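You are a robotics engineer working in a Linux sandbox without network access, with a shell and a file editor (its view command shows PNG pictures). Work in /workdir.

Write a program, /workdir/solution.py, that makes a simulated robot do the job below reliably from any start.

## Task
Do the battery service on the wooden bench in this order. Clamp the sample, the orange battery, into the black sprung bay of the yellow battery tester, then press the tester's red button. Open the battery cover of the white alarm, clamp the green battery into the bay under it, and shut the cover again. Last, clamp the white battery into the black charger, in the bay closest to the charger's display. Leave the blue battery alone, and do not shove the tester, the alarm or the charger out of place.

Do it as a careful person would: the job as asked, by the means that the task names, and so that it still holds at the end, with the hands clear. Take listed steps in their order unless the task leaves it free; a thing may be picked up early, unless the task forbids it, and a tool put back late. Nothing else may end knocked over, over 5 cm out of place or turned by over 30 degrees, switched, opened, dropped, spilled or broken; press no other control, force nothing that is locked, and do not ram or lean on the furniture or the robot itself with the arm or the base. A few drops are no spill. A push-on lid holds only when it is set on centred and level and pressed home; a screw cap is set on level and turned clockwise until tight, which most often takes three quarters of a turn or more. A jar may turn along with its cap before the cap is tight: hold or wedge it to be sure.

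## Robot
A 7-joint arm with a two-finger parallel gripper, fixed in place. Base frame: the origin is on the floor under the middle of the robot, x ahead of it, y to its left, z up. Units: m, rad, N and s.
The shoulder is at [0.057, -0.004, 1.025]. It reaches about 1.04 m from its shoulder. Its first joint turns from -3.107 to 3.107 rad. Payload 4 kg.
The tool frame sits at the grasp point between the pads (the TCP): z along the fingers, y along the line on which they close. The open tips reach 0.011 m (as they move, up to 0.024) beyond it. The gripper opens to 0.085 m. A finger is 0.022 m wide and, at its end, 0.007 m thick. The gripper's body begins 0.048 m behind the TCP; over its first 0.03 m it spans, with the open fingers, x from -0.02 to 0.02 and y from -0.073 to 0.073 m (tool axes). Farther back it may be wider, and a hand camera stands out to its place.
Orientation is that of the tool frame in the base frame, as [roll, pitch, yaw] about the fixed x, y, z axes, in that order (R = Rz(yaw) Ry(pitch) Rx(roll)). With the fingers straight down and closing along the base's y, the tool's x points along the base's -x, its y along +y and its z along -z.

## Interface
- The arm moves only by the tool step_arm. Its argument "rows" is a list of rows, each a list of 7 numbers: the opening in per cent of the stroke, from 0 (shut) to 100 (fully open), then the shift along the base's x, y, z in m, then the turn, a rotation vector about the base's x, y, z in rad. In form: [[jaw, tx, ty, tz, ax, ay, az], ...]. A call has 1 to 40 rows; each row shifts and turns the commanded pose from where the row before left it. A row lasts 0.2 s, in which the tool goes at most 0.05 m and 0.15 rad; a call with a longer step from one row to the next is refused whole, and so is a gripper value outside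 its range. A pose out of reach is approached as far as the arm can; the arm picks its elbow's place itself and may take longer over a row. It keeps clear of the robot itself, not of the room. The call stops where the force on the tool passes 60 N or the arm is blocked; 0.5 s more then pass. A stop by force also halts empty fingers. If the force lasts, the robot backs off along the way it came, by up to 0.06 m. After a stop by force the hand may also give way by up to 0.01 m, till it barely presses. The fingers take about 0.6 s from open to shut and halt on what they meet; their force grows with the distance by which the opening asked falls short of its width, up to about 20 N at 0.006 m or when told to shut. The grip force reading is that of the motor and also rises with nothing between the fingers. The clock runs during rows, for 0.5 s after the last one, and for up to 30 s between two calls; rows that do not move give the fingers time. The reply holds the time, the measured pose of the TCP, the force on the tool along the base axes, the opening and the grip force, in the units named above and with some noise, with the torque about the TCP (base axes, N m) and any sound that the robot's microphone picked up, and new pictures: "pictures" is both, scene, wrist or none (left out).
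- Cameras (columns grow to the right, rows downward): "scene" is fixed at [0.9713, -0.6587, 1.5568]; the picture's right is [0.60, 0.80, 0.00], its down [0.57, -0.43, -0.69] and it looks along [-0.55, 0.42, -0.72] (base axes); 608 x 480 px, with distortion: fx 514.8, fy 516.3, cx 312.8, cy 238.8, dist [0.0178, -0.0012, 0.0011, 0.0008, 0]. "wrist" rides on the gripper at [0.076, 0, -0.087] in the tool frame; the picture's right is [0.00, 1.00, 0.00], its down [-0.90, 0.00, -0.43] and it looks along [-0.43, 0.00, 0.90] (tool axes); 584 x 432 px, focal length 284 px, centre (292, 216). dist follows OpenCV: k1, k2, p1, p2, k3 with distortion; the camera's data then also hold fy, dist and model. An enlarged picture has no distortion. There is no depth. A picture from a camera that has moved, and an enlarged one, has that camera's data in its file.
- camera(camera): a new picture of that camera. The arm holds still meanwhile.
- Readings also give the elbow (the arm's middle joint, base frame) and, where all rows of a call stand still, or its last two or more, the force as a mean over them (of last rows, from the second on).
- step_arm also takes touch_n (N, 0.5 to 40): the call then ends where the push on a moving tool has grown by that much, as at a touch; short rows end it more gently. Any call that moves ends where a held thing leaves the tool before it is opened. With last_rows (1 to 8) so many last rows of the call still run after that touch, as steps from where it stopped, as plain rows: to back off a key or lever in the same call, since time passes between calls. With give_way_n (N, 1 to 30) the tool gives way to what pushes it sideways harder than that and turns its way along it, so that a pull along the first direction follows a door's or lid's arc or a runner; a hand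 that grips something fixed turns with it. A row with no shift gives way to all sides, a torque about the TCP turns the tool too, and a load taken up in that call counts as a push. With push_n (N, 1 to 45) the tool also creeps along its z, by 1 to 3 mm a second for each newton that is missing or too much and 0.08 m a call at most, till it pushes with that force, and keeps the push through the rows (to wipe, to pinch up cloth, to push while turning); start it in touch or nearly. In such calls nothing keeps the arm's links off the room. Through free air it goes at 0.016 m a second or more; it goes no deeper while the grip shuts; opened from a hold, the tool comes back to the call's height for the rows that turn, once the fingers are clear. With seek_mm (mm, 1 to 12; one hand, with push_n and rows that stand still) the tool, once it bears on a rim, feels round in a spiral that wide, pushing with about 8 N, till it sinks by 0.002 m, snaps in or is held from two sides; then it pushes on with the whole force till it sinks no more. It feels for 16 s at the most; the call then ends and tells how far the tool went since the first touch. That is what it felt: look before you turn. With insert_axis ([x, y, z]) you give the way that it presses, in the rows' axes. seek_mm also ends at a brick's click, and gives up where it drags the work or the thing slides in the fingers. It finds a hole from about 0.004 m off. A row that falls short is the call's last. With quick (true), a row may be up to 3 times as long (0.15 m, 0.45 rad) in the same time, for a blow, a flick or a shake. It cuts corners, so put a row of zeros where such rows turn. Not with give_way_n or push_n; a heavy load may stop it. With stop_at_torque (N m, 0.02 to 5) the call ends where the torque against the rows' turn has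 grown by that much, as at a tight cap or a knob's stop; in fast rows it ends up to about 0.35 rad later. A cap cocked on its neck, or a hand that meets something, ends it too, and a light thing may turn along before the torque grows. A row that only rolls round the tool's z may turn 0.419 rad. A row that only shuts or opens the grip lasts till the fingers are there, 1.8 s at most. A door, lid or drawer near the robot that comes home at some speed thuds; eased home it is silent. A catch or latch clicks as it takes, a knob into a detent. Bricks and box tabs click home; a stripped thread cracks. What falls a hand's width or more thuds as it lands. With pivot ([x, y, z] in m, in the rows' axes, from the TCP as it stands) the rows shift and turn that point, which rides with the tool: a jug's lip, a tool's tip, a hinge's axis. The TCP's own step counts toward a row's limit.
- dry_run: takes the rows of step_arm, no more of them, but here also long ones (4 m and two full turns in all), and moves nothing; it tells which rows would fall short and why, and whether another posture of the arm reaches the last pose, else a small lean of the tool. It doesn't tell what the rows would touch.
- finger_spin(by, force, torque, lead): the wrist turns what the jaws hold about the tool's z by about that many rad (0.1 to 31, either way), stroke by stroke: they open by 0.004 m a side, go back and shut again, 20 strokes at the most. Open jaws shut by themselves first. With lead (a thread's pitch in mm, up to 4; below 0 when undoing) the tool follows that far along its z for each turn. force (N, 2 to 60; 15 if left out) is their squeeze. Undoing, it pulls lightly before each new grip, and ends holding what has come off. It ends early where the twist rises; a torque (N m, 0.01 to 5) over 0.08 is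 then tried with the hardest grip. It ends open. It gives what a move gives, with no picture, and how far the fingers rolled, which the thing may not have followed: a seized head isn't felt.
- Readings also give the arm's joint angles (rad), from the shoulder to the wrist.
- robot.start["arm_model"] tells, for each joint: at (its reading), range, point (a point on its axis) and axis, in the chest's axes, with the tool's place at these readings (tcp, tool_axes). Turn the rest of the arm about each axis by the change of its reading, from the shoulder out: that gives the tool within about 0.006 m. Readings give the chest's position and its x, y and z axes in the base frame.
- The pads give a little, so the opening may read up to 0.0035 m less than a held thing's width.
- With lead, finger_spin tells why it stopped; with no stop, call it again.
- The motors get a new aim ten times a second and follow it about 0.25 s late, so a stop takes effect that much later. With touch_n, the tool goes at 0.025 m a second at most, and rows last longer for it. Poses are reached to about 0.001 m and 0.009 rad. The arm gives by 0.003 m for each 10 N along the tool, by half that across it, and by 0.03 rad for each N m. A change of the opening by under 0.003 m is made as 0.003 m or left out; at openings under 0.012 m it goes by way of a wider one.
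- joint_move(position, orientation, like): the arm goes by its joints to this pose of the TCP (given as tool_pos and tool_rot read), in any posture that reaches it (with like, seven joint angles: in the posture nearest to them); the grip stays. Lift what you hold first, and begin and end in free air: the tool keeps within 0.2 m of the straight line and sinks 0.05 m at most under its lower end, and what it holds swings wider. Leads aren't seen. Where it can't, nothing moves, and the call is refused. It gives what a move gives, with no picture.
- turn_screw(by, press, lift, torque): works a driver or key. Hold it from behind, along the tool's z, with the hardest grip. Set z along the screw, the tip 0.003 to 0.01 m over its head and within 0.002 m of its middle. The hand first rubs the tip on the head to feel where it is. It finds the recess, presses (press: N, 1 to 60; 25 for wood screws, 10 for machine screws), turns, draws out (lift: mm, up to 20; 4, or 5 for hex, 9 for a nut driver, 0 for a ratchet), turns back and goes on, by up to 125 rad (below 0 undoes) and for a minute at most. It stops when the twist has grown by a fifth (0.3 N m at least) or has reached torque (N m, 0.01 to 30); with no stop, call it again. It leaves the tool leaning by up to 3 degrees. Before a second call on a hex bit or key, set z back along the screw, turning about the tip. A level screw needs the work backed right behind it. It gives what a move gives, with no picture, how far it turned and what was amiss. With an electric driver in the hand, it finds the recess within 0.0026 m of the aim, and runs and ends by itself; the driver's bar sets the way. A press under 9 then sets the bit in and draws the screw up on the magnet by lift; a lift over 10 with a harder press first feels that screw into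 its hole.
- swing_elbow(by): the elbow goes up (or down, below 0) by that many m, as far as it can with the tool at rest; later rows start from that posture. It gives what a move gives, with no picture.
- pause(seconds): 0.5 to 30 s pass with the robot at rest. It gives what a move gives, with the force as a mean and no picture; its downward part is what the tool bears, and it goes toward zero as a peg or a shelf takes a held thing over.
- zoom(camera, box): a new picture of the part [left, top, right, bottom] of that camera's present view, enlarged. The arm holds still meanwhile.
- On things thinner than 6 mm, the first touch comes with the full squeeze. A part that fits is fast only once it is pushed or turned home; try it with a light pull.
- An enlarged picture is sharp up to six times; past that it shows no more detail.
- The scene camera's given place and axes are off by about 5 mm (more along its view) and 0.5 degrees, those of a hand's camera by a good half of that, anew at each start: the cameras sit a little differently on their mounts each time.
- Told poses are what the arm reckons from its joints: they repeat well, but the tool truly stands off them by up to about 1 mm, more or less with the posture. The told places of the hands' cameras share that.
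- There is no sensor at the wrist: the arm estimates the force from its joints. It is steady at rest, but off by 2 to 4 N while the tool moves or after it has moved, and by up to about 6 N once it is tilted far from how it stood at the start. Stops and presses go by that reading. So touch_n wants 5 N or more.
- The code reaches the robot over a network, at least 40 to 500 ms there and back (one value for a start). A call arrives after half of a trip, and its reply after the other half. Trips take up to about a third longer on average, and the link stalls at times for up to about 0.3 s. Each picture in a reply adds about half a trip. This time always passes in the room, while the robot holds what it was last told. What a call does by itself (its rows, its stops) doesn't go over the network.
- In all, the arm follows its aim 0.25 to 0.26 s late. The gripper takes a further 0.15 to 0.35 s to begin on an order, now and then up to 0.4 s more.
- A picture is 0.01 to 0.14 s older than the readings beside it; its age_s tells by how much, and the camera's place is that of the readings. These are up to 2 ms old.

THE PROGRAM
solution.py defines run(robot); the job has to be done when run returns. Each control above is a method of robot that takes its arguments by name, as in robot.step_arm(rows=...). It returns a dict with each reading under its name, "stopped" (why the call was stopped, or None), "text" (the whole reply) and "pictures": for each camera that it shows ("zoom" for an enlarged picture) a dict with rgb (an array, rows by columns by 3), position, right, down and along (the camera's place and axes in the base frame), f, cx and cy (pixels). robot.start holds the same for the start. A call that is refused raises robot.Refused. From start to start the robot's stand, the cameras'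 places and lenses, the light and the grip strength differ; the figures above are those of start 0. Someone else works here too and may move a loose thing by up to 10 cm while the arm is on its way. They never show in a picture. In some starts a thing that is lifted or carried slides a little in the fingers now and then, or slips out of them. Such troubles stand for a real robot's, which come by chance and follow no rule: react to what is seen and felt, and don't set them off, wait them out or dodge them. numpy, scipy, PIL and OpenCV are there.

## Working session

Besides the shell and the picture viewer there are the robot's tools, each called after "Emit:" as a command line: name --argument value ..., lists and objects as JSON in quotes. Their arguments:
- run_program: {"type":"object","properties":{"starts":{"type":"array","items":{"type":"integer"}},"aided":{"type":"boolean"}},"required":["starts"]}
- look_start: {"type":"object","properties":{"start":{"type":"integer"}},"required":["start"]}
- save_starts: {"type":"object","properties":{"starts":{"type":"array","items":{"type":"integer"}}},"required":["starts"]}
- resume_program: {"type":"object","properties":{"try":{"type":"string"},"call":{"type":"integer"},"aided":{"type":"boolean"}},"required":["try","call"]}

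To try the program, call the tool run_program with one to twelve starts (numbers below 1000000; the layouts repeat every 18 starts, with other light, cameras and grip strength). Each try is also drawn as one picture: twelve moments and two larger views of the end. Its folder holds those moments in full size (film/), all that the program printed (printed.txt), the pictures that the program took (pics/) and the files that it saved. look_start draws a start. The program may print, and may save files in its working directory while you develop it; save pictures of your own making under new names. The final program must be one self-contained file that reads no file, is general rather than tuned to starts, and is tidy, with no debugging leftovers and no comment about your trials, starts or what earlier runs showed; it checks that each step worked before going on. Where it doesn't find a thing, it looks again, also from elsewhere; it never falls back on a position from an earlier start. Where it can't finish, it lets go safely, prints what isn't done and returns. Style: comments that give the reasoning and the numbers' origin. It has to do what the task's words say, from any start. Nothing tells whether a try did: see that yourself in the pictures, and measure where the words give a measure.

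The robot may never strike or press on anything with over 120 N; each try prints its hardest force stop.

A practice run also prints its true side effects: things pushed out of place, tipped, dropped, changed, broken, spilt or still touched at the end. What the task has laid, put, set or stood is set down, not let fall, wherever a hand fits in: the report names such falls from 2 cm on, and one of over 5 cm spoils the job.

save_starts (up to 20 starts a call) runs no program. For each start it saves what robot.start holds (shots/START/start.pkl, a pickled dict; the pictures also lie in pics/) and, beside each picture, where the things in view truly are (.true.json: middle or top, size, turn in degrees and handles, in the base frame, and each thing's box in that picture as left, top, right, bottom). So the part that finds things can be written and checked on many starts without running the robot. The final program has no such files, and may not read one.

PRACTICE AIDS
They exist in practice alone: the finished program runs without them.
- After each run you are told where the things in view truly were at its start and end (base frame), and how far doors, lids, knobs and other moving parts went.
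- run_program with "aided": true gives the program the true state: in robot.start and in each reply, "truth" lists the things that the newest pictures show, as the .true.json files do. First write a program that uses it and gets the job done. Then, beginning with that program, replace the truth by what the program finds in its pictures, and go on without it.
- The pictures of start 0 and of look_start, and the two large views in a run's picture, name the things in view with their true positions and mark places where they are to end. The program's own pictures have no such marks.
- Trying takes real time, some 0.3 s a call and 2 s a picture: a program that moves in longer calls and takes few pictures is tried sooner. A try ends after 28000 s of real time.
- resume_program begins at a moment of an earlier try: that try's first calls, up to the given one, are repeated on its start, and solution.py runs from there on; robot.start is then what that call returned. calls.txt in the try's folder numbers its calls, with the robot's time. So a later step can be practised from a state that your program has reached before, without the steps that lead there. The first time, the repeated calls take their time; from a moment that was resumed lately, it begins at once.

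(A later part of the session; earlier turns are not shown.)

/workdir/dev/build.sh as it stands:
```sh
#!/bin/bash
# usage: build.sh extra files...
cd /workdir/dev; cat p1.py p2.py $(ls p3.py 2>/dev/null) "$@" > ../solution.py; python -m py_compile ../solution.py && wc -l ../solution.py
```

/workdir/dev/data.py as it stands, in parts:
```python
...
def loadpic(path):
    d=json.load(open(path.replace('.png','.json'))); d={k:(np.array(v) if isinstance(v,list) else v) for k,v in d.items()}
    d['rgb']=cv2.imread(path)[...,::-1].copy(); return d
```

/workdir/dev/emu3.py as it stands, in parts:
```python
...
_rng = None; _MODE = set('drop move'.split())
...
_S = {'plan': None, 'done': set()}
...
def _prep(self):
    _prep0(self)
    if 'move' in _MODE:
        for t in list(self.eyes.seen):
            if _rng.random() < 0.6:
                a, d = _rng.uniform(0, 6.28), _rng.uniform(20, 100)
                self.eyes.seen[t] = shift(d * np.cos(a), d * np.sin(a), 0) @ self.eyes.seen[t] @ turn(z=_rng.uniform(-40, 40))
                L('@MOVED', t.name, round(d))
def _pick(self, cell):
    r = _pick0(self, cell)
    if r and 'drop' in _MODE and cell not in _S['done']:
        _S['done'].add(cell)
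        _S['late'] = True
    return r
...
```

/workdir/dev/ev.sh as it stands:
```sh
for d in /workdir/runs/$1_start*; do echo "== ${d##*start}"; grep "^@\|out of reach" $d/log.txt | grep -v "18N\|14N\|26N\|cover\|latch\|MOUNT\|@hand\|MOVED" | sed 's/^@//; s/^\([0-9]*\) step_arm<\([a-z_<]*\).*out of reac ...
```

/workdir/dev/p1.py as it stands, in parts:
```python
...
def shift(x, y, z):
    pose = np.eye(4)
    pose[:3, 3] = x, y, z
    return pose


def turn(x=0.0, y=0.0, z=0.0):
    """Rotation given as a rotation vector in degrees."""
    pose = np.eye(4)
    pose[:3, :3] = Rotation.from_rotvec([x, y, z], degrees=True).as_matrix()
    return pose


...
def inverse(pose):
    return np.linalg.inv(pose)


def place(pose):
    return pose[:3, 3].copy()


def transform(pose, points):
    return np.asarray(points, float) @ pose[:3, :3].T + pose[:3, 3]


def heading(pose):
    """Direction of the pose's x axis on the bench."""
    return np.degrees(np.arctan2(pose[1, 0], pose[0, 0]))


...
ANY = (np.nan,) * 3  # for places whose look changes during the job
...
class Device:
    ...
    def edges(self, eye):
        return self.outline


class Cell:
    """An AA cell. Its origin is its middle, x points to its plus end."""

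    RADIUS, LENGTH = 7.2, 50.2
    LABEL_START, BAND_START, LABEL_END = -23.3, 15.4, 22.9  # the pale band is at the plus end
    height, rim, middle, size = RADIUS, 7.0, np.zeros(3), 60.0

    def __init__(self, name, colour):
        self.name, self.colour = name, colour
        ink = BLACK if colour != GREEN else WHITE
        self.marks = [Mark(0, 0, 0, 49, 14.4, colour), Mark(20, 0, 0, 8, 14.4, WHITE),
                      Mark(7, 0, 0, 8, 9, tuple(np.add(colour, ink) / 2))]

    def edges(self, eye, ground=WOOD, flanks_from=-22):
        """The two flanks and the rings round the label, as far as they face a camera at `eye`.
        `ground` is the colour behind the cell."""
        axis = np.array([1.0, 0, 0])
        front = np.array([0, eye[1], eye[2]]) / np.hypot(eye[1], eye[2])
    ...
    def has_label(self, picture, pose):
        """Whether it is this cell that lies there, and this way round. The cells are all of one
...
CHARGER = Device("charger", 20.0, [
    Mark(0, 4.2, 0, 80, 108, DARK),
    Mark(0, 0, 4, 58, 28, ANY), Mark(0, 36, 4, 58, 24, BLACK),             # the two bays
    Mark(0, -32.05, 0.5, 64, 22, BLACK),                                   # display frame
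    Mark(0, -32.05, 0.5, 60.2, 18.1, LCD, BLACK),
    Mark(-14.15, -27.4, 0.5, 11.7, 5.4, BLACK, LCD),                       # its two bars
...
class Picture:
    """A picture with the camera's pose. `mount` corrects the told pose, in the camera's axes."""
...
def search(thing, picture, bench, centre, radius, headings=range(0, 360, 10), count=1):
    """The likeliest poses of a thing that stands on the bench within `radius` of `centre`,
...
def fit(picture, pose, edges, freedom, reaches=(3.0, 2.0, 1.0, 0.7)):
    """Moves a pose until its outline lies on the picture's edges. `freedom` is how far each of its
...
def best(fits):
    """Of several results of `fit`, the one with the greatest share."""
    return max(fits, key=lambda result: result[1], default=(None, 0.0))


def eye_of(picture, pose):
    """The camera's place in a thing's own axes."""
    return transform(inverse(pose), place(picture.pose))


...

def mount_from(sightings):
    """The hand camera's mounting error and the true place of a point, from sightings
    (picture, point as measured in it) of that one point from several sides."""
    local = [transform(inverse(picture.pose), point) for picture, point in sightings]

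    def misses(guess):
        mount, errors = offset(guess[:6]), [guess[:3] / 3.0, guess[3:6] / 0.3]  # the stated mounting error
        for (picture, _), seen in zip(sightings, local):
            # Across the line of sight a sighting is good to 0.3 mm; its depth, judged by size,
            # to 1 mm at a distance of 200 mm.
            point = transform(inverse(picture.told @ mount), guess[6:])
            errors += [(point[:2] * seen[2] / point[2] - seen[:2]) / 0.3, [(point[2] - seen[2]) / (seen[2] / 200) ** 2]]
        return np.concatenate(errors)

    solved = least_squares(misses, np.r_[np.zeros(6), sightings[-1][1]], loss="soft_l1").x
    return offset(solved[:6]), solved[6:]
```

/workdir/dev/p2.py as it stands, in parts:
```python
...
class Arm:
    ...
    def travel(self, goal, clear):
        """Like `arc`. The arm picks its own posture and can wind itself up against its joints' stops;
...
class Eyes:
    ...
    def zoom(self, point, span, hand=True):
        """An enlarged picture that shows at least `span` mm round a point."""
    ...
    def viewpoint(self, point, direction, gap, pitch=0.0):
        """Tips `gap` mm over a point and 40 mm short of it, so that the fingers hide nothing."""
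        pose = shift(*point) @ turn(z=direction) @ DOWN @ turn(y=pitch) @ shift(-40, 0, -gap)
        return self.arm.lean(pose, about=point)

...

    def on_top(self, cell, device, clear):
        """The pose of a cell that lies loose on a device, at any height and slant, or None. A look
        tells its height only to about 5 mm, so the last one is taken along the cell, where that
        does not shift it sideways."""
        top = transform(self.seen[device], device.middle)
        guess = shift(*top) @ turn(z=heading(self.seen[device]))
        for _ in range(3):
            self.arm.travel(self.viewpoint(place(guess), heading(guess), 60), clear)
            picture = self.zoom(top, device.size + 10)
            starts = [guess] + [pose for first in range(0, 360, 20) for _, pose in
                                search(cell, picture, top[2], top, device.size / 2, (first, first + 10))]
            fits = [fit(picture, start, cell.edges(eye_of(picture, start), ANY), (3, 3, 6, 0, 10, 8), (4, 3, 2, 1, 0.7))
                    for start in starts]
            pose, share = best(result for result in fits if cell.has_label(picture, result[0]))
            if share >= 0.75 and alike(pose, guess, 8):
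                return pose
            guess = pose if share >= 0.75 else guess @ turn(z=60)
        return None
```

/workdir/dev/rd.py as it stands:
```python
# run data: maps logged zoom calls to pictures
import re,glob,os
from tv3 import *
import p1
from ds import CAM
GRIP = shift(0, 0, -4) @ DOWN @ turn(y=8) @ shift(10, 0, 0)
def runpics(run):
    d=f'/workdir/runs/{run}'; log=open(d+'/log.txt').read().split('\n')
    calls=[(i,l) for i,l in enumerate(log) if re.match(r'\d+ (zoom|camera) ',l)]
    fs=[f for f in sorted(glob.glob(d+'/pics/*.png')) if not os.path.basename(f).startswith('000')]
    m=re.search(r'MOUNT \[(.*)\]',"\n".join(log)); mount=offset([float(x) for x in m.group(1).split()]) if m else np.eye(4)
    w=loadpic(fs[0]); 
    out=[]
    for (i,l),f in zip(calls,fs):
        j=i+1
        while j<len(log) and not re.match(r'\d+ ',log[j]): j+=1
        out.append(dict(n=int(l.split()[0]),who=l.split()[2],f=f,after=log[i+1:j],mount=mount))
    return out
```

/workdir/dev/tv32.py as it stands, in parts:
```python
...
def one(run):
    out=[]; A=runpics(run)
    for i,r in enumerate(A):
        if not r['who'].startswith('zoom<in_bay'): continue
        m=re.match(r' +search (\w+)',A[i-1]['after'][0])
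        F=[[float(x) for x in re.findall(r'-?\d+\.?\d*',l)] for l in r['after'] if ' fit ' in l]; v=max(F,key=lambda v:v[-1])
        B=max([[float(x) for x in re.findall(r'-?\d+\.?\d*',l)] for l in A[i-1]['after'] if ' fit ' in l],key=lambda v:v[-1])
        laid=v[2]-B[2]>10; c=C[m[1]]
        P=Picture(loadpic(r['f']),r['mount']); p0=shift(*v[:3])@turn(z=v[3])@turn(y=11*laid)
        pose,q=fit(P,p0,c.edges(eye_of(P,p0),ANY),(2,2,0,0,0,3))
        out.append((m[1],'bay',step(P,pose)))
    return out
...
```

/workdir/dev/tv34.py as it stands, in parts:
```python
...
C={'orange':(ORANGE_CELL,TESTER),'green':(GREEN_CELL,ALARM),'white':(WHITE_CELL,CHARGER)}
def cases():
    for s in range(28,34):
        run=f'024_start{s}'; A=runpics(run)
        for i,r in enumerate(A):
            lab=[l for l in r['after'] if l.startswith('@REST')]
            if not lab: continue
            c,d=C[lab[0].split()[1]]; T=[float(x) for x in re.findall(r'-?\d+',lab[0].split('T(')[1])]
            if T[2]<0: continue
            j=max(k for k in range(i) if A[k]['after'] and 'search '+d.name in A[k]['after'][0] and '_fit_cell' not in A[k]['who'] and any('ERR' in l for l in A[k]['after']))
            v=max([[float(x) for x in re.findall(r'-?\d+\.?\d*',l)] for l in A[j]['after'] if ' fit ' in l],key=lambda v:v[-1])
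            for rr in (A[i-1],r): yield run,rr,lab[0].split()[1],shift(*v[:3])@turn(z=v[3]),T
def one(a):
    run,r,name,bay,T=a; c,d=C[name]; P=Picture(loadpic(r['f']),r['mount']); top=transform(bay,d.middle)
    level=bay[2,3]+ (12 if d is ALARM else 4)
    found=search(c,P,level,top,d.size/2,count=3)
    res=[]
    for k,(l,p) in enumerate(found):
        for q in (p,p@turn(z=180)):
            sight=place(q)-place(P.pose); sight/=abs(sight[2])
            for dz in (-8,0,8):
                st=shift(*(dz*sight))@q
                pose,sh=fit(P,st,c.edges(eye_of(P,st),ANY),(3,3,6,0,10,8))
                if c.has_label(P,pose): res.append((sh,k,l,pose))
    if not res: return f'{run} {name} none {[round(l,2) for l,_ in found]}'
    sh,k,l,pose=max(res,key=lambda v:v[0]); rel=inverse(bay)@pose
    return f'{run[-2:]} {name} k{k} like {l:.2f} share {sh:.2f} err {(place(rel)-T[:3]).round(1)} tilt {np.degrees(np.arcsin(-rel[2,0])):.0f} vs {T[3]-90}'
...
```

View /tmp/a.png

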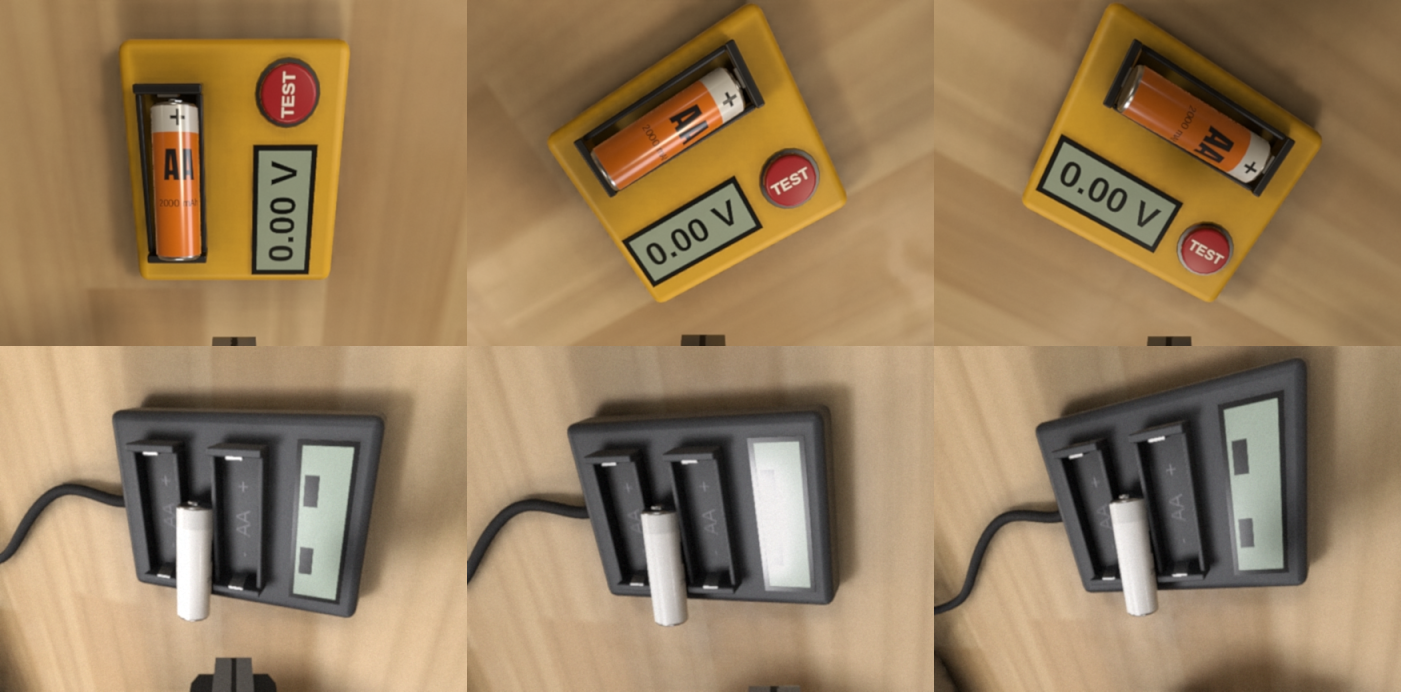

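```bash
cd /workdir/dev; python - <<'E'
s=open('p1.py').read()
def rep(old,new):
    global s
    assert s.count(old)==1,(s.count(old),old)
    s=s.replace(old,new)
rep('''    height, rim, middle, size = RADIUS, 7.0, np.zeros(3), 60.0

    def __init__(self, name, colour):
        self.name, self.colour = name, colour
''','''    height, middle, size = RADIUS, np.zeros(3), 60.0

    def __init__(self, name, colour, rim=7.0):
        self.name, self.colour, self.rim = name, colour, rim
''')
rep('''def mount_from(sightings):''','''def cell_on_top(picture, cell, top, radius):
    """The pose and share of a cell that lies, at any slant, within `radius` of the point `top` on a
    device. Its surroundings are unknown, so many starts are tried, also from a template without rim."""
    starts = [pose for thing in (cell, Cell(cell.name, cell.colour, rim=0)) for first in range(0, 360, 20)
              for _, pose in search(thing, picture, top[2], top, radius, (first, first + 10))]
    fits = [fit(picture, start, cell.edges(eye_of(picture, start), ANY), (3, 3, 6, 0, 10, 8), (4, 3, 2, 1, 0.7))
            for start in starts]
    # A display looks like a white cell that hovers 30 mm or more over it.
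    return best((pose, share) for pose, share in fits if pose[2, 3] < top[2] + 23 and cell.has_label(picture, pose))


def mount_from(sightings):''')
open('p1.py','w').write(s)
s=open('p2.py').read()
s=s[:s.index('    def on_top(')]+'''    def on_top(self, cell, device, clear):
        """The pose of a cell that lies loose on a device, or None. A look tells its height only to
        about 5 mm, so a second one is taken along the cell, where that does not shift it sideways."""
        top = transform(self.seen[device], device.middle)
        view, sighted = shift(*top) @ turn(z=heading(self.seen[device])), False
        for _ in range(3):
            self.arm.travel(self.viewpoint(place(view), heading(view), 60), clear)
            pose, share = cell_on_top(self.zoom(top, device.size + 10), cell, top, device.size / 2)
            if share < self.SHARE:
                view = view @ turn(z=60)
            elif sighted:
                return pose
            else:
                view, sighted = pose, True
        return view if sighted else None
'''
open('p2.py','w').write(s)
E
cat > tv37.py <<'E'
exec(open('tv34.py').read().split("def one(a)")[0])
import time
def cases2():
    for s in range(33,37):
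        run=f'025_start{s}'; A=runpics(run)
        for i,r in enumerate(A):
            if not r['who'].startswith('zoom<on_top'): continue
            name=re.search(r'search (\w+)',r['after'][0])[1]; c,d=C[name]
            lab=next(l for a in A[i:] for l in a['after'] if l.startswith('@ONTOP')); T=eval(lab[lab.rindex('['):])
            j=max(k for k in range(i) if A[k]['after'] and 'search '+d.name in A[k]['after'][0] and any('ERR' in l for l in A[k]['after']))
            v=max([[float(x) for x in re.findall(r'-?\d+\.?\d*',l)] for l in A[j]['after'] if ' fit ' in l],key=lambda v:v[-1])
            yield run,r,name,shift(*v[:3])@turn(z=v[3]),T
def one(a):
    run,r,name,bay,T=a; c,d=C[name]; P=Picture(loadpic(r['f']),r['mount']); top=transform(bay,d.middle)
    pose,sh=cell_on_top(P,c,top,d.size/2)
    return f'{run[-2:]}{name[0]} '+('none' if pose is None else f'{sh:.2f} {(place(inverse(bay)@pose)-T[:3]).round().astype(int)} h{heading(inverse(bay)@pose):.0f}')
with Pool(6) as p: print('; '.join(p.map(one,list(cases())+list(cases2()))))
E
python tv37.py
```

```text
28o 0.97 [0 1 7] h-0; 28o 0.97 [-1  1  7] h-1; 28g 0.84 [ 0 -2  5] h-4; 28g 0.95 [ 0 -2  5] h-4; 29g 0.94 [ 2 -2  6] h-9; 29g 0.92 [2 2 3] h-8; 29w 0.95 [ 4 -1  2] h-2; 29w 0.98 [4 3 3] h-2; 30o 1.00 [ 0 -1  6] h-48; 30o 0.90 [0 0 4] h-47; 30g 0.83 [-2 -2 -5] h15; 30g 0.91 [ 2 -2  0] h14; 31g 0.91 [ 0 -2  7] h39; 31g 0.79 [ 0 -3  7] h40; 31w 0.97 [ 0 -2  6] h-0; 31w 0.97 [-1 -2  6] h-2; 32o 0.92 [0 1 1] h-4; 32o 0.95 [-3  1 -1] h-5; 33o 0.99 [-1 -1  5] h-3; 33o 1.00 [ 0 -1  5] h-3; 33g 0.87 [-1 -2 -2] h14; 33g 0.92 [ 1 -1  0] h14; 33o 0.99 [-1 -1  5] h-0; 33o 0.99 [-1  0  5] h-0; 33g 0.91 [ 0 -2  2] h-3; 33g 0.79 [-1 -1  0] h-4; 33g 0.87 [-1 -2  2] h-3; 33g 0.81 [-1 -1  2] h-3; 33w 0.85 [-4 -2  2] h172;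 33w 1.00 [ 0 -2  4] h-2; 33w 0.89 [-2 -3  3] h173; 34o 0.97 [ 0 -3  8] h1; 34o 0.97 [ 0 -1  6] h0; 34o 0.97 [-2  0  6] h0; 35o 0.82 [ 4  4 10] h-1; 35o 0.96 [ 1 -1  6] h1; 36o 0.99 [-1 -1  6] h-1; 36o 0.95 [-1  0  5] h-1; 36o 0.97 [-2  0  6] h-1; 36w 0.73 [-3 -1 -1] h-9; 36w 0.77 [-4  1 -3] h170; 36w 0.77 [-5  2 -6] h170; 36w 0.80 [ 0 -4  5] h-11; 36w 0.71 [-4  1 -3] h-10; 36w 0.74 [ 1 -5  7] h-12
```

```bash
cd /workdir/dev; python - <<'E'
s=open('emu3.py').read()
s=s.replace("_S['late'] = True","_S['late'] = _rng.random() < 0.6\n        if not _S['late']: _S['plan'] = int(_rng.integers(0, 30))")
s=s.replace("if _rng.random() < 0.6:\n                a, d","if t is not CHARGER and _rng.random() < 0.6:\n                a, d")
open('emu4.py','w').write(s)
E
./build.sh dbg.py emu4.py
```

```text
1296 ../solution.py
```

Emit:
run_program --starts '[22,25,34,36,37,38]' --aided true

```text
start 22: the program ran to its end; ended at 434 s after 156 calls; force stops 0; side effects: none; picture: runs/026_start22/film.png
truly, at the start (base frame, m): rechargeable battery middle [0.413, -0.237, 0.857], turned 135.0 degrees; battery tester bay top [0.447, -0.037, 0.866], turned 45.0 degrees; battery tester test button middle [0.492, -0.045, 0.868], slid to -0.0 (shut 0.0, open 0.002); alarm battery cover middle [0.352, -0.487, 0.882], turned to -0.0 degrees (shut 0.0, open 105.0); rechargeable battery middle [0.258, -0.293, 0.857], turned -45.0 degrees; alarm battery bay top [0.351, -0.485, 0.862], turned -135.0 degrees; rechargeable battery middle [0.336, -0.159, 0.857], turned 135.0 degrees; charger front bay top [0.643, -0.41, 0.87], turned -135.0 degrees; battery tester middle [0.461, -0.051, 0.863], turned 45.0 degrees; rechargeable battery middle [0.244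, -0.209, 0.857], turned 135.0 degrees; blusher brush middle [0.608, -0.099, 0.863], turned 50.0 degrees; foundation brush middle [0.651, -0.142, 0.86], turned 50.0 degrees
truly, at the end (base frame, m): rechargeable battery middle [0.444, -0.14, 0.857], turned -167.0 degrees; battery tester bay top [0.447, -0.037, 0.866], turned 45.0 degrees; battery tester test button middle [0.492, -0.045, 0.868], slid to -0.0 (shut 0.0, open 0.002); alarm battery cover middle [0.352, -0.487, 0.882], turned to -0.0 degrees (shut 0.0, open 105.0); rechargeable battery middle [0.258, -0.293, 0.857], turned -45.0 degrees; alarm battery bay top [0.351, -0.485, 0.862], turned -135.0 degrees; rechargeable battery middle [0.336, -0.159, 0.857], turned 135.0 degrees; charger front bay top [0.643, -0.41, 0.87], turned -135.0 degrees; battery tester bay spring middle [0.429, -0.055, 0.872], slid to -0.0 (shut 0.0, open 0.002); battery tester middle [0.461, -0.051, 0.863], turned 45.0 degrees; blusher brush middle [0.608, -0.099, 0.863], turned 50.0 degrees; foundation brush middle [0.651, -0.142, 0.86], turned 50.0 degrees; brush washer power button middle [0.722, -0.248, 0.89], slid to -0.0 (shut 0.0, open 0.002); rechargeable battery middle [0.244, -0.209, 0.857], turned 135.0 degrees; nail buffer middle [0.778, 0.056, 0.861], turned 37.0 degrees; comb middle [0.82, -0.014, 0.852], turned 48.0 degrees
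truly, parts that move: battery tester test button slides from 0 (shut) to 2 (open) mm: -0 at the start, -0 to -0 on the way, -0 at the end; alarm battery cover turns from 0 (shut) to 105 (open) degrees: -0 at the start, -0 to -0 on the way, -0 at the end; battery tester bay spring slides from 0 (shut) to 2 (open) mm: -0 at the start, -0 to -0 on the way, -0 at the end; brush washer power button slides from 0 (shut) to 2 (open) mm: -0 at the start, -0 to -0 on the way, -0 at the end; charger front bay spring slides from 0 (shut) to 2 (open) mm: -0 at the start, -0 to -0 on the way, -0 at the end; alarm test button slides from 0 (shut) to 2 (open) mm: -0 at the start, -0 to -0 on the way, -0 at the end; electric toothbrush power button slides from 0 (shut) to 2 (open) mm: -0 at the start, -0 to -0 on the way, -0 at the end
Stopped, because the orange battery could not be seated in the tester. Not done: clamp the orange battery into the tester; press the tester's red button; open the alarm's battery cover; clamp the green battery into the alarm; shut the alarm's battery cover; clamp the white battery into the charger.

start 25: the program ran to its end; ended at 574 s after 274 calls; force stops 0; side effects: none; picture: runs/026_start25/film.png
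truly, at the start (base frame, m): rechargeable battery middle [0.413, -0.237, 0.857], turned 135.0 degrees; battery tester bay top [0.447, -0.037, 0.866], turned 45.0 degrees; battery tester test button middle [0.492, -0.045, 0.868], slid to -0.0 (shut 0.0, open 0.002); alarm battery cover middle [0.352, -0.487, 0.882], turned to -0.0 degrees (shut 0.0, open 105.0); rechargeable battery middle [0.258, -0.293, 0.857], turned -45.0 degrees; alarm battery bay top [0.351, -0.485, 0.862], turned -135.0 degrees; rechargeable battery middle [0.336, -0.159, 0.857], turned 135.0 degrees; charger front bay top [0.643, -0.41, 0.87], turned -135.0 degrees; battery tester middle [0.461, -0.051, 0.863], turned 45.0 degrees; blusher brush middle [0.608, -0.099, 0.863], turned 50.0 degrees; foundation brush middle [0.651, -0.141, 0.86], turned 50.0 degrees; rechargeable battery middle [0.244, -0.209, 0.857], turned 135.0 degrees; brush washer power button middle [0.722, -0.248, 0.89], slid to -0.0 (shut 0.0, open 0.002); nail buffer middle [0.778, 0.057, 0.861], turned 37.0 degrees; brush washer ribbed disc middle [0.771, -0.297, 0.894], turned to -0.0 degrees (shut 0.0, open 360.0); brush washer middle [0.762, -0.288, 0.898], turned -135.0 degrees
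truly, at the end (base frame, m): rechargeable battery middle [0.451, -0.033, 0.873], turned -45.0 degrees; battery tester bay top [0.45, -0.033, 0.866], turned 44.0 degrees; battery tester test button middle [0.495, -0.042, 0.868], slid to -0.0 (shut 0.0, open 0.002); alarm battery cover middle [0.351, -0.491, 0.882], turned to -0.0 degrees (shut 0.0, open 105.0); alarm battery bay top [0.349, -0.489, 0.862], turned -137.0 degrees; rechargeable battery middle [0.642, -0.412, 0.877], turned 136.0 degrees; charger front bay top [0.642, -0.412, 0.87], turned -134.0 degrees; charger rear bay spring middle [0.685, -0.418, 0.876], slid to -0.0 (shut 0.0, open 0.002); battery charger middle [0.646, -0.415, 0.865], turned -134.0 degrees; brush washer ribbed disc middle [0.771, -0.297, 0.894], turned to -0.0 degrees (shut 0.0, open 360.0); toothbrush head middle [0.55, -0.543, 1.05], turned -135.0 degrees; brush washer power button middle [0.722, -0.248, 0.89], slid to -0.0 (shut 0.0, open 0.002); brush washer middle [0.762, -0.288, 0.898], turned -135.0 degrees; electric toothbrush power button middle [0.54, -0.533, 0.957], slid to -0.0 (shut 0.0, open 0.002); electric toothbrush middle [0.552, -0.544, 0.937], turned -135.0 degrees; battery charger cord middle [0.762, -0.494, 0.86]
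truly, parts that move: battery tester test button slides from 0 (shut) to 2 (open) mm: -0 at the start, -0 to 1.4 on the way, -0 at the end; alarm battery cover turns from 0 (shut) to 105 (open) degrees: -0 at the start, -0 to 105 on the way, -0 at the end; brush washer power button slides from 0 (shut) to 2 (open) mm: -0 at the start, -0 to -0 on the way, -0 at the end; brush washer ribbed disc turns from 0 (shut) to 360 (open) degrees: -0 at the start, -0 to -0 on the way, -0 at the end; battery tester bay spring slides from 0 (shut) to 2 (open) mm: -0 at the start, -0 to -0 on the way, -0 at the end; charger front bay spring slides from 0 (shut) to 2 (open) mm: -0 at the start, -0 to 1.5 on the way, 1.5 at the end; alarm test button slides from 0 (shut) to 2 (open) mm: -0 at the start, -0 to -0 on the way, -0 at the end; electric toothbrush power button slides from 0 (shut) to 2 (open) mm: -0 at the start, -0 to -0 on the way, -0 at the end
The battery service is done.

start 34: the program ran to its end; ended at 577 s after 328 calls; force stops 0; side effects: none; picture: runs/026_start34/film.png
truly, at the start (base frame, m): rechargeable battery middle [0.449, -0.273, 0.857], turned 135.0 degrees; battery tester bay top [0.482, -0.072, 0.866], turned 45.0 degrees; battery tester test button middle [0.527, -0.081, 0.868], slid to -0.0 (shut 0.0, open 0.002); alarm battery cover middle [0.388, -0.522, 0.882], turned to -0.0 degrees (shut 0.0, open 105.0); rechargeable battery middle [0.294, -0.329, 0.857], turned -45.0 degrees; alarm battery bay top [0.386, -0.521, 0.862], turned -135.0 degrees; rechargeable battery middle [0.371, -0.195, 0.857], turned 135.0 degrees; charger front bay top [0.679, -0.446, 0.87], turned -135.0 degrees; rechargeable battery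 middle [0.279, -0.244, 0.857], turned 135.0 degrees; alarm test button middle [0.334, -0.5, 0.884], slid to -0.0 (shut 0.0, open 0.002); carbon monoxide alarm middle [0.366, -0.5, 0.866], turned -135.0 degrees; battery tester middle [0.497, -0.087, 0.863], turned 45.0 degrees; toothbrush head middle [0.585, -0.578, 1.05], turned -135.0 degrees; electric toothbrush power button middle [0.576, -0.569, 0.957], slid to -0.0 (shut 0.0, open 0.002); electric toothbrush middle [0.587, -0.58, 0.937], turned -135.0 degrees; battery charger middle [0.682, -0.449, 0.865], turned -135.0 degrees
truly, at the end (base frame, m): alarm battery cover middle [0.387, -0.526, 0.882], turned to -0.0 degrees (shut 0.0, open 105.0); alarm battery bay top [0.385, -0.525, 0.862], turned -136.0 degrees; rechargeable battery middle [0.679, -0.452, 0.877], turned 134.0 degrees; charger front bay top [0.679, -0.451, 0.87], turned -135.0 degrees; charger front bay spring middle [0.698, -0.432, 0.876], slid to 0.0016 (shut 0.0, open 0.002); charger rear bay spring middle [0.722, -0.458, 0.876], slid to -0.0 (shut 0.0, open 0.002); battery charger middle [0.682, -0.455, 0.865], turned -135.0 degrees; brush washer ribbed disc middle [0.806, -0.333, 0.894], turned to -0.0 degrees (shut 0.0, open 360.0); brush washer power button middle [0.757, -0.284, 0.89], slid to -0.0 (shut 0.0, open 0.002); brush washer middle [0.797, -0.324, 0.898], turned -135.0 degrees; toothbrush head middle [0.585, -0.578, 1.05], turned -135.0 degrees; electric toothbrush middle [0.587, -0.58, 0.937], turned -135.0 degrees; battery charger cord middle [0.798, -0.531, 0.86]; battery charger plug middle [0.868, -0.564, 0.921], turned -135.0 degrees; toothbrush charger middle [0.587, -0.58, 0.866], turned -135.0 degrees; brush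 washer cord middle [0.919, -0.41, 0.861]
truly, parts that move: battery tester test button slides from 0 (shut) to 2 (open) mm: -0 at the start, -0 to 1.1 on the way, -0 at the end; alarm battery cover turns from 0 (shut) to 105 (open) degrees: -0 at the start, -0 to 105 on the way, -0 at the end; alarm test button slides from 0 (shut) to 2 (open) mm: -0 at the start, -0 to -0 on the way, -0 at the end; electric toothbrush power button slides from 0 (shut) to 2 (open) mm: -0 at the start, -0 to -0 on the way, -0 at the end; battery tester bay spring slides from 0 (shut) to 2 (open) mm: -0 at the start, -0 to 1.5 on the way, 1.4 at the end; steriliser box start button slides from 0 (shut) to 2 (open) mm: -0 at the start, -0 to -0 on the way, -0 at the end; brush washer ribbed disc turns from 0 (shut) to 360 (open) degrees: -0 at the start, -0 to -0 on the way, -0 at the end; charger front bay spring slides from 0 (shut) to 2 (open) mm: -0 at the start, -0 to 1.6 on the way, 1.6 at the end
The battery service is done.

start 36: the program ran to its end; ended at 507 s after 272 calls; force stops 0; side effects: none; picture: runs/026_start36/film.png
truly, at the start (base frame, m): rechargeable battery middle [0.519, -0.273, 0.857], turned 135.0 degrees; battery tester bay top [0.553, -0.072, 0.866], turned 45.0 degrees; battery tester test button middle [0.598, -0.081, 0.868], slid to -0.0 (shut 0.0, open 0.002); alarm battery cover middle [0.458, -0.522, 0.882], turned to -0.0 degrees (shut 0.0, open 105.0); rechargeable battery middle [0.364, -0.329, 0.857], turned -45.0 degrees; alarm battery bay top [0.457, -0.521, 0.862], turned -135.0 degrees; rechargeable battery middle [0.442, -0.195, 0.857], turned 135.0 degrees; charger front bay top [0.749, -0.446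, 0.87], turned -135.0 degrees; battery tester middle [0.567, -0.087, 0.863], turned 45.0 degrees; rechargeable battery middle [0.35, -0.244, 0.857], turned 135.0 degrees; blusher brush middle [0.714, -0.134, 0.863], turned 50.0 degrees; foundation brush middle [0.757, -0.177, 0.86], turned 50.0 degrees
truly, at the end (base frame, m): rechargeable battery middle [0.556, -0.073, 0.873], turned -44.0 degrees; battery tester bay top [0.556, -0.073, 0.866], turned 46.0 degrees; battery tester test button middle [0.601, -0.08, 0.868], slid to -0.0 (shut 0.0, open 0.002); alarm battery cover middle [0.494, -0.561, 0.906], turned to 105.0 degrees (shut 0.0, open 105.0); rechargeable battery middle [0.473, -0.55, 0.876], turned 125.0 degrees; alarm battery bay top [0.469, -0.532, 0.862], turned -139.0 degrees; rechargeable battery middle [0.442, -0.195, 0.857], turned 135.0 degrees; charger front bay top [0.749, -0.446, 0.87], turned -135.0 degrees
truly, parts that move: battery tester test button slides from 0 (shut) to 2 (open) mm: -0 at the start, -0 to 1.8 on the way, -0 at the end; alarm battery cover turns from 0 (shut) to 105 (open) degrees: -0 at the start, -0 to 105 on the way, 105 at the end; battery tester bay spring slides from 0 (shut) to 2 (open) mm: -0 at the start, -0 to -0 on the way, -0 at the end; brush washer power button slides from 0 (shut) to 2 (open) mm: -0 at the start, -0 to -0 on the way, -0 at the end; alarm test button slides from 0 (shut) to 2 (open) mm: -0 at the start, -0 to -0 on the way, -0 at the end; brush washer ribbed disc turns from 0 (shut) to 360 (open) degrees: -0 at the start, -0 to -0 on the way, -0 at the end; electric toothbrush power button slides from 0 (shut) to 2 (open) mm: -0 at the start, -0 to -0 on the way, -0 at the end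; charger front bay spring slides from 0 (shut) to 2 (open) mm: -0 at the start, -0 to -0 on the way, -0 at the end
Stopped, because not found: green battery. Not done: clamp the green battery into the alarm; shut the alarm's battery cover; clamp the white battery into the charger.

start 37: the program ran to its end; ended at 468 s after 303 calls; force stops 0; side effects: none; picture: runs/026_start37/film.png
truly, at the start (base frame, m): rechargeable battery middle [0.413, -0.237, 0.857], turned 135.0 degrees; battery tester bay top [0.447, -0.037, 0.866], turned 45.0 degrees; battery tester test button middle [0.492, -0.045, 0.868], slid to -0.0 (shut 0.0, open 0.002); alarm battery cover middle [0.352, -0.487, 0.882], turned to -0.0 degrees (shut 0.0, open 105.0); rechargeable battery middle [0.258, -0.293, 0.857], turned -45.0 degrees; alarm battery bay top [0.351, -0.485, 0.862], turned -135.0 degrees; rechargeable battery middle [0.336, -0.159, 0.857], turned 135.0 degrees; charger front bay top [0.643, -0.41, 0.87], turned -135.0 degrees; alarm test button middle [0.299, -0.465, 0.884], slid to -0.0 (shut 0.0, open 0.002); rechargeable battery middle [0.244, -0.209, 0.857], turned 135.0 degrees; carbon monoxide alarm middle [0.331, -0.465, 0.866], turned -135.0 degrees
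truly, at the end (base frame, m): rechargeable battery middle [0.448, -0.034, 0.873], turned 134.0 degrees; battery tester bay top [0.448, -0.034, 0.866], turned 44.0 degrees; battery tester test button middle [0.493, -0.044, 0.868], slid to -0.0 (shut 0.0, open 0.002); alarm battery cover middle [0.354, -0.493, 0.882], turned to -0.0 degrees (shut 0.0, open 105.0); alarm battery bay top [0.353, -0.492, 0.862], turned -136.0 degrees; rechargeable battery middle [0.644, -0.412, 0.877], turned 135.0 degrees; charger front bay top [0.643, -0.411, 0.87], turned -135.0 degrees; charger rear bay spring middle [0.686, -0.417, 0.876], slid to -0.0 (shut 0.0, open 0.002); battery charger middle [0.647, -0.414, 0.865], turned -135.0 degrees; brush washer ribbed disc middle [0.771, -0.297, 0.894], turned to -0.0 degrees (shut 0.0, open 360.0); toothbrush head middle [0.55, -0.543, 1.05], turned -135.0 degrees; brush washer power button middle [0.722, -0.248, 0.89], slid to -0.0 (shut 0.0, open 0.002); brush washer middle [0.762, -0.288, 0.898], turned -135.0 degrees; electric toothbrush middle [0.552, -0.544, 0.937], turned -135.0 degrees; battery charger cord middle [0.762, -0.493, 0.86]; battery charger plug middle [0.833, -0.529, 0.921], turned -135.0 degrees
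truly, parts that move: battery tester test button slides from 0 (shut) to 2 (open) mm: -0 at the start, -0 to 1 on the way, -0 at the end; alarm battery cover turns from 0 (shut) to 105 (open) degrees: -0 at the start, -0 to 105 on the way, -0 at the end; alarm test button slides from 0 (shut) to 2 (open) mm: -0 at the start, -0 to -0 on the way, -0 at the end; battery tester bay spring slides from 0 (shut) to 2 (open) mm: -0 at the start, -0 to -0 on the way, -0 at the end; brush washer power button slides from 0 (shut) to 2 (open) mm: -0 at the start, -0 to -0 on the way, -0 at the end; charger front bay spring slides from 0 (shut) to 2 (open) mm: -0 at the start, -0 to -0 on the way, -0 at the end; brush washer ribbed disc turns from 0 (shut) to 360 (open) degrees: -0 at the start, -0 to -0 on the way, -0 at the end; electric toothbrush power button slides from 0 (shut) to 2 (open) mm: -0 at the start, -0 to -0 on the way, -0 at the end
The battery service is done.

start 38: the program ran to its end; ended at 668 s after 336 calls; force stops 0; side effects: none; picture: runs/026_start38/film.png
truly, at the start (base frame, m): rechargeable battery middle [0.449, -0.272, 0.857], turned 135.0 degrees; battery tester bay top [0.482, -0.072, 0.866], turned 45.0 degrees; battery tester test button middle [0.528, -0.081, 0.868], slid to -0.0 (shut 0.0, open 0.002); alarm battery cover middle [0.388, -0.522, 0.882], turned to -0.0 degrees (shut 0.0, open 105.0); rechargeable battery middle [0.294, -0.329, 0.857], turned -45.0 degrees; alarm battery bay top [0.386, -0.52, 0.862], turned -135.0 degrees; rechargeable battery middle [0.371, -0.195, 0.857], turned 135.0 degrees; charger front bay top [0.679, -0.445, 0.87], turned -135.0 degrees; rechargeable battery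 middle [0.279, -0.244, 0.857], turned 135.0 degrees; alarm test button middle [0.334, -0.5, 0.884], slid to -0.0 (shut 0.0, open 0.002); carbon monoxide alarm middle [0.366, -0.5, 0.866], turned -135.0 degrees
truly, at the end (base frame, m): rechargeable battery middle [0.47, -0.094, 0.873], turned -41.0 degrees; battery tester bay top [0.469, -0.094, 0.866], turned 49.0 degrees; battery tester test button middle [0.515, -0.1, 0.868], slid to -0.0 (shut 0.0, open 0.002); alarm battery cover middle [0.389, -0.528, 0.882], turned to -0.0 degrees (shut 0.0, open 105.0); alarm battery bay top [0.387, -0.526, 0.862], turned -136.0 degrees; rechargeable battery middle [0.678, -0.448, 0.877], turned 135.0 degrees; charger front bay top [0.677, -0.447, 0.87], turned -134.0 degrees; charger rear bay spring middle [0.72, -0.453, 0.876], slid to -0.0 (shut 0.0, open 0.002); battery charger middle [0.681, -0.451, 0.865], turned -134.0 degrees; brush washer ribbed disc middle [0.806, -0.332, 0.894], turned to -0.0 degrees (shut 0.0, open 360.0); toothbrush head middle [0.585, -0.578, 1.05], turned -135.0 degrees; brush washer power button middle [0.757, -0.284, 0.89], slid to -0.0 (shut 0.0, open 0.002); brush washer middle [0.797, -0.323, 0.898], turned -135.0 degrees; electric toothbrush middle [0.587, -0.58, 0.937], turned -135.0 degrees; battery charger cord middle [0.797, -0.529, 0.86]; battery charger plug middle [0.868, -0.564, 0.921], turned -135.0 degrees
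truly, parts that move: battery tester test button slides from 0 (shut) to 2 (open) mm: -0 at the start, -0 to 1.6 on the way, -0 at the end; alarm battery cover turns from 0 (shut) to 105 (open) degrees: -0 at the start, -0 to 105 on the way, -0 at the end; alarm test button slides from 0 (shut) to 2 (open) mm: -0 at the start, -0 to -0 on the way, -0 at the end; battery tester bay spring slides from 0 (shut) to 2 (open) mm: -0 at the start, -0 to 0.3 on the way, -0 at the end; brush washer power button slides from 0 (shut) to 2 (open) mm: -0 at the start, -0 to -0 on the way, -0 at the end; charger front bay spring slides from 0 (shut) to 2 (open) mm: -0 at the start, -0 to -0 on the way, -0 at the end; electric toothbrush power button slides from 0 (shut) to 2 (open) mm: -0 at the start, -0 to -0 on the way, -0 at the end; alarm battery bay spring slides from 0 (shut) to 2 (open) mm: -0 at the start, -0 to 1.4 on the way, 1.4 at the end
The battery service is done.
```

```bash
cd /workdir/dev; sed -i 's/@hand\\|MOVED/@hand\\|MOVED\\|@touch\\|PICK.*True\\|lay \\|seated True\\|BUTTON/' ev.sh; bash ev.sh 026 | sed 's/ T([^)]*)//g'
```

```text
== 22
UNWIND;DROP [ 441. -124.  929.];ONTOP None 0.0 [-74.0, -71.0, -9.0];RETRIEVED;PICK ora False;ONTOP None 0.36 [-74.0, -71.0, -9.0];RETRIEVED;PICK ora False;ONTOP None 0.0 [-74.0, -71.0, -9.0];RETRIEVED;PICK ora False;ONTOP None 0.0 [-74.0, -71.0, -9.0];RETRIEVED;PICK ora False;ONTOP None 0.0 [-74.0, -71.0, -9.0];RETRIEVED;PICK ora False;ONTOP None 0.36 [-74.0, -71.0, -9.0];RETRIEVED;PICK ora False;ONTOP None 0.0 [-74.0, -71.0, -9.0];RETRIEVED;PICK ora False;ONTOP None 0.0 [-74.0, -71.0, -9.0];RETRIEVED;

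== 25
UNWIND;DROP [ 411. -190.  928.];bay 0.1 -1.2 1.3 q0.87;bay 0.0 -0.9 1.0 q0.96;DROP [ 355. -477.  896.];bay -0.1 -1.1 2.3 q0.95;bay 0.0 0.7 0.2 q0.96;DROP [ 355. -156.  928.];bay 0.3 0.4 -0.2 q0.94;bay 0.1 0.2 0.2 q0.95;

== 34
UNWIND;DROP [ 448. -185.  928.];PICK ora False;PICK ora False;PICK ora False;bay -0.1 -0.1 0.9 q0.97;bay 0.0 0.3 0.8 q0.95;DROP [ 373. -446.  934.];ONTOP [-0.0, 0.0, -0.0] 0.82 [-29.0, -55.0, 27.0];PUTBACK;RETRIEVED;bay 0.0 -0.3 0.6 q0.92;bay 0.0 0.8 -0.3 q0.96;DROP [ 571. -318.  929.];bay 0.3 0.2 -0.9 q0.91;bay 0.0 -1.0 -0.1 q0.85;

== 36
UNWIND;OOR 76 arc<travel joint 1, 6 at its end ;UNWIND;OOR 86 arc<travel joint 1, 6 at its end ;OOR 88 arc<travel joint 1, 6 at its end ;UNWIND;DROP [547. -76. 899.];bay -0.9 0.6 -0.7 q0.73;bay -0.2 -0.7 0.2 q0.87;DROP [ 458. -532.  915.];ONTOP [-0.0, -1.0, 7.0] 0.86 [9.0, 16.0, 14.0];ONTOP [1.0, 1.0, 1.0] 0.83 [9.0, 19.0, 14.0];ONTOP [-0.0, -1.0, 7.0] 0.83 [10.0, 25.0, 14.0];RETRIEVED;

== 37
UNWIND;DROP [ 420. -164.  927.];bay -0.4 -0.5 0.2 q0.96;bay 0.2 0.1 -0.0 q0.95;DROP [ 271. -331.  929.];bay 0.1 0.2 0.5 q0.95;bay 0.1 1.0 -0.2 q0.96;DROP [ 648. -404.  909.];bay 0.4 0.8 0.2 q0.94;bay 0.2 1.2 -0.3 q0.98;

== 38
UNWIND;DROP [476. -80. 898.];ONTOP None 0.0 [15.0, -43.0, 63.0];RETRIEVED;bay -0.6 -0.7 1.0 q0.69;bay 0.0 -1.0 0.6 q0.95;DROP [ 343. -411.  932.];ONTOP None 0.57 [-46.0, -134.0, -5.0];RETRIEVED;bay -0.3 -0.2 1.0 q0.92;bay -0.0 0.6 -0.5 q0.99;DROP [ 502. -268.  928.];bay -0.1 -0.2 -0.8 q0.91;bay 0.4 0.4 -1.3 q0.98;
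```

```bash
cd /workdir/dev; f(){ sed 's/ F \[[^]]*\]//; s/step_arm<//; s/  */ /g' | cut -c1-$1; }; L=../runs/026_start22/log.txt; n=$(grep -n "^@PICK ora False" $L | head -1 | cut -d: -f1); sed -n "$((n-9)),${n}p" $L | f 110; echo; grep "^7[2-9] \|^8[0-9] " ../runs/026_start36/log.txt | grep -v "zoom\|camera" | f 120; echo;  L=../runs/026_start38/log.txt; n=$(grep -n "^@DROP" $L | head -1 | cut -d: -f1); sed -n "$((n-3)),\$p" $L | grep "^[0-9]\|^@" | head -12 | f 120
python - <<'E'
from rd import *
ims=[]
for run in ('026_start22','026_start34'):
    z=[r for r in runpics(run) if r['who'].startswith('zoom<measure<pick')]
    ims+=[cv2.resize(cv2.imread(r['f']),None,fx=.6,fy=.6,interpolation=cv2.INTER_AREA) for r in z[:2]]
cv2.imwrite('/tmp/a.png',np.hstack(ims))
E
```

```text
 ERR orange battery [-0.1 -0.7 0.1] -0.2
74 grip<pick<g t184 [428.8 -89.5 901.3] w21.9 q [-0.5 1.9 0.9 -1.3] e1.42 mean force: [-0.81, -1.0, 0.3]
75 pick t186 [ 441.2 -131.7 871.4] w21.9 q [-0.4 1.9 0.8 -1.5] e1.41 
76 zoom zoom<measure<pick<g
 search orange battery [(0.74, 444.0, -138.0, 857.0, -80)]
 fit [ 443.8 -140.9 857.1] -76.9 1.0
 fit [ 443.8 -140.9 857.1] -76.9 1.0
 fit [ 443.9 -140.9 857.1] 102.8 0.49
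 fit [ 443.8 -140.2 857.1] 102.6 0.44
@PICK ora False

73 arc<travel t172 [ 487. -170. 914.7] w14.5 q [-2. 1.4 1.5 1.1] e1.30 
76 arc<travel t177 [ 486.1 -170.3 1133. ] w14.5 q [-2. 0.8 2.1 1. ] e1.35 out of reach, approached as far as the arm can
77 unwind t178 [ 486. -170.2 1132.7] w14.5 q [-2. 0.8 2.1 1. ] e1.35 mean force: [-0.18, 0.96, 0.91]
78 joint_move REFUSED it found no way there; nothing moved
79 joint_move REFUSED it found no way there; nothing moved
80 joint_move REFUSED it found no way there; nothing moved
81 joint_move REFUSED it found no way there; nothing moved
82 joint_move REFUSED it found no way there; nothing moved
83 joint_move REFUSED it found no way there; nothing moved
84 joint_move REFUSED it found no way there; nothing moved
85 joint_move REFUSED it found no way there; nothing moved
86 arc<travel t179 [ 485.7 -169.1 1136.4] w14.5 q [-2. 0.8 2. 1. ] e1.35 out of reach, approached as far as the arm can:
88 arc<travel t182 [ 484.6 -169.3 1140. ] w14.5 q [-2. 0.8 2.1 1. ] e1.35 out of reach, approached as far as the arm can
89 unwind t183 [ 484.8 -169.1 1139.5] w14.5 q [-2. 0.8 2.1 1. ] e1.35 mean force: [0.04, 0.25, 0.45]

67 lay t168 [474.4 -81.4 902.1] w14.3 q [-1.1 1.7 1.3 0.3] e1.35 
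68 settle t169 [472.8 -81.9 874.4] w20.4 q [-1. 1.7 1.3 0.3] e1.34 
69 settle t170 [473. -81.7 874.1] w19.9 q [-1. 1.7 1.3 0.3] e1.34 mean force: [-0.08, -0.78, 0.9]
@DROP [476. -80. 898.]
70 lay t172 [474.2 -82.6 878.6] w19.9 q [-1.1 1.7 1.3 0.2] e1.34 
71 rise t174 [473.8 -82.2 913.7] w19.9 q [-1.1 1.6 1.3 0.3] e1.35 
@lay False
72 arc<travel t176 [ 469.1 -116.2 926.1] w14.0 q [-1.2 1.7 1.2 0.4] e1.36 
73 zoom zoom<on_top<_on_top<retrieve
74 arc<travel t184 [ 506.6 -126.9 926.3] w13.7 q [-1.4 1.6 1.4 1.4] e1.30 
75 zoom zoom<on_top<_on_top<retrieve
76 arc<travel t191 [535.2 -98.4 925.9] w13.7 q [-1.6 1.5 1.6 2.3] e1.25 
```

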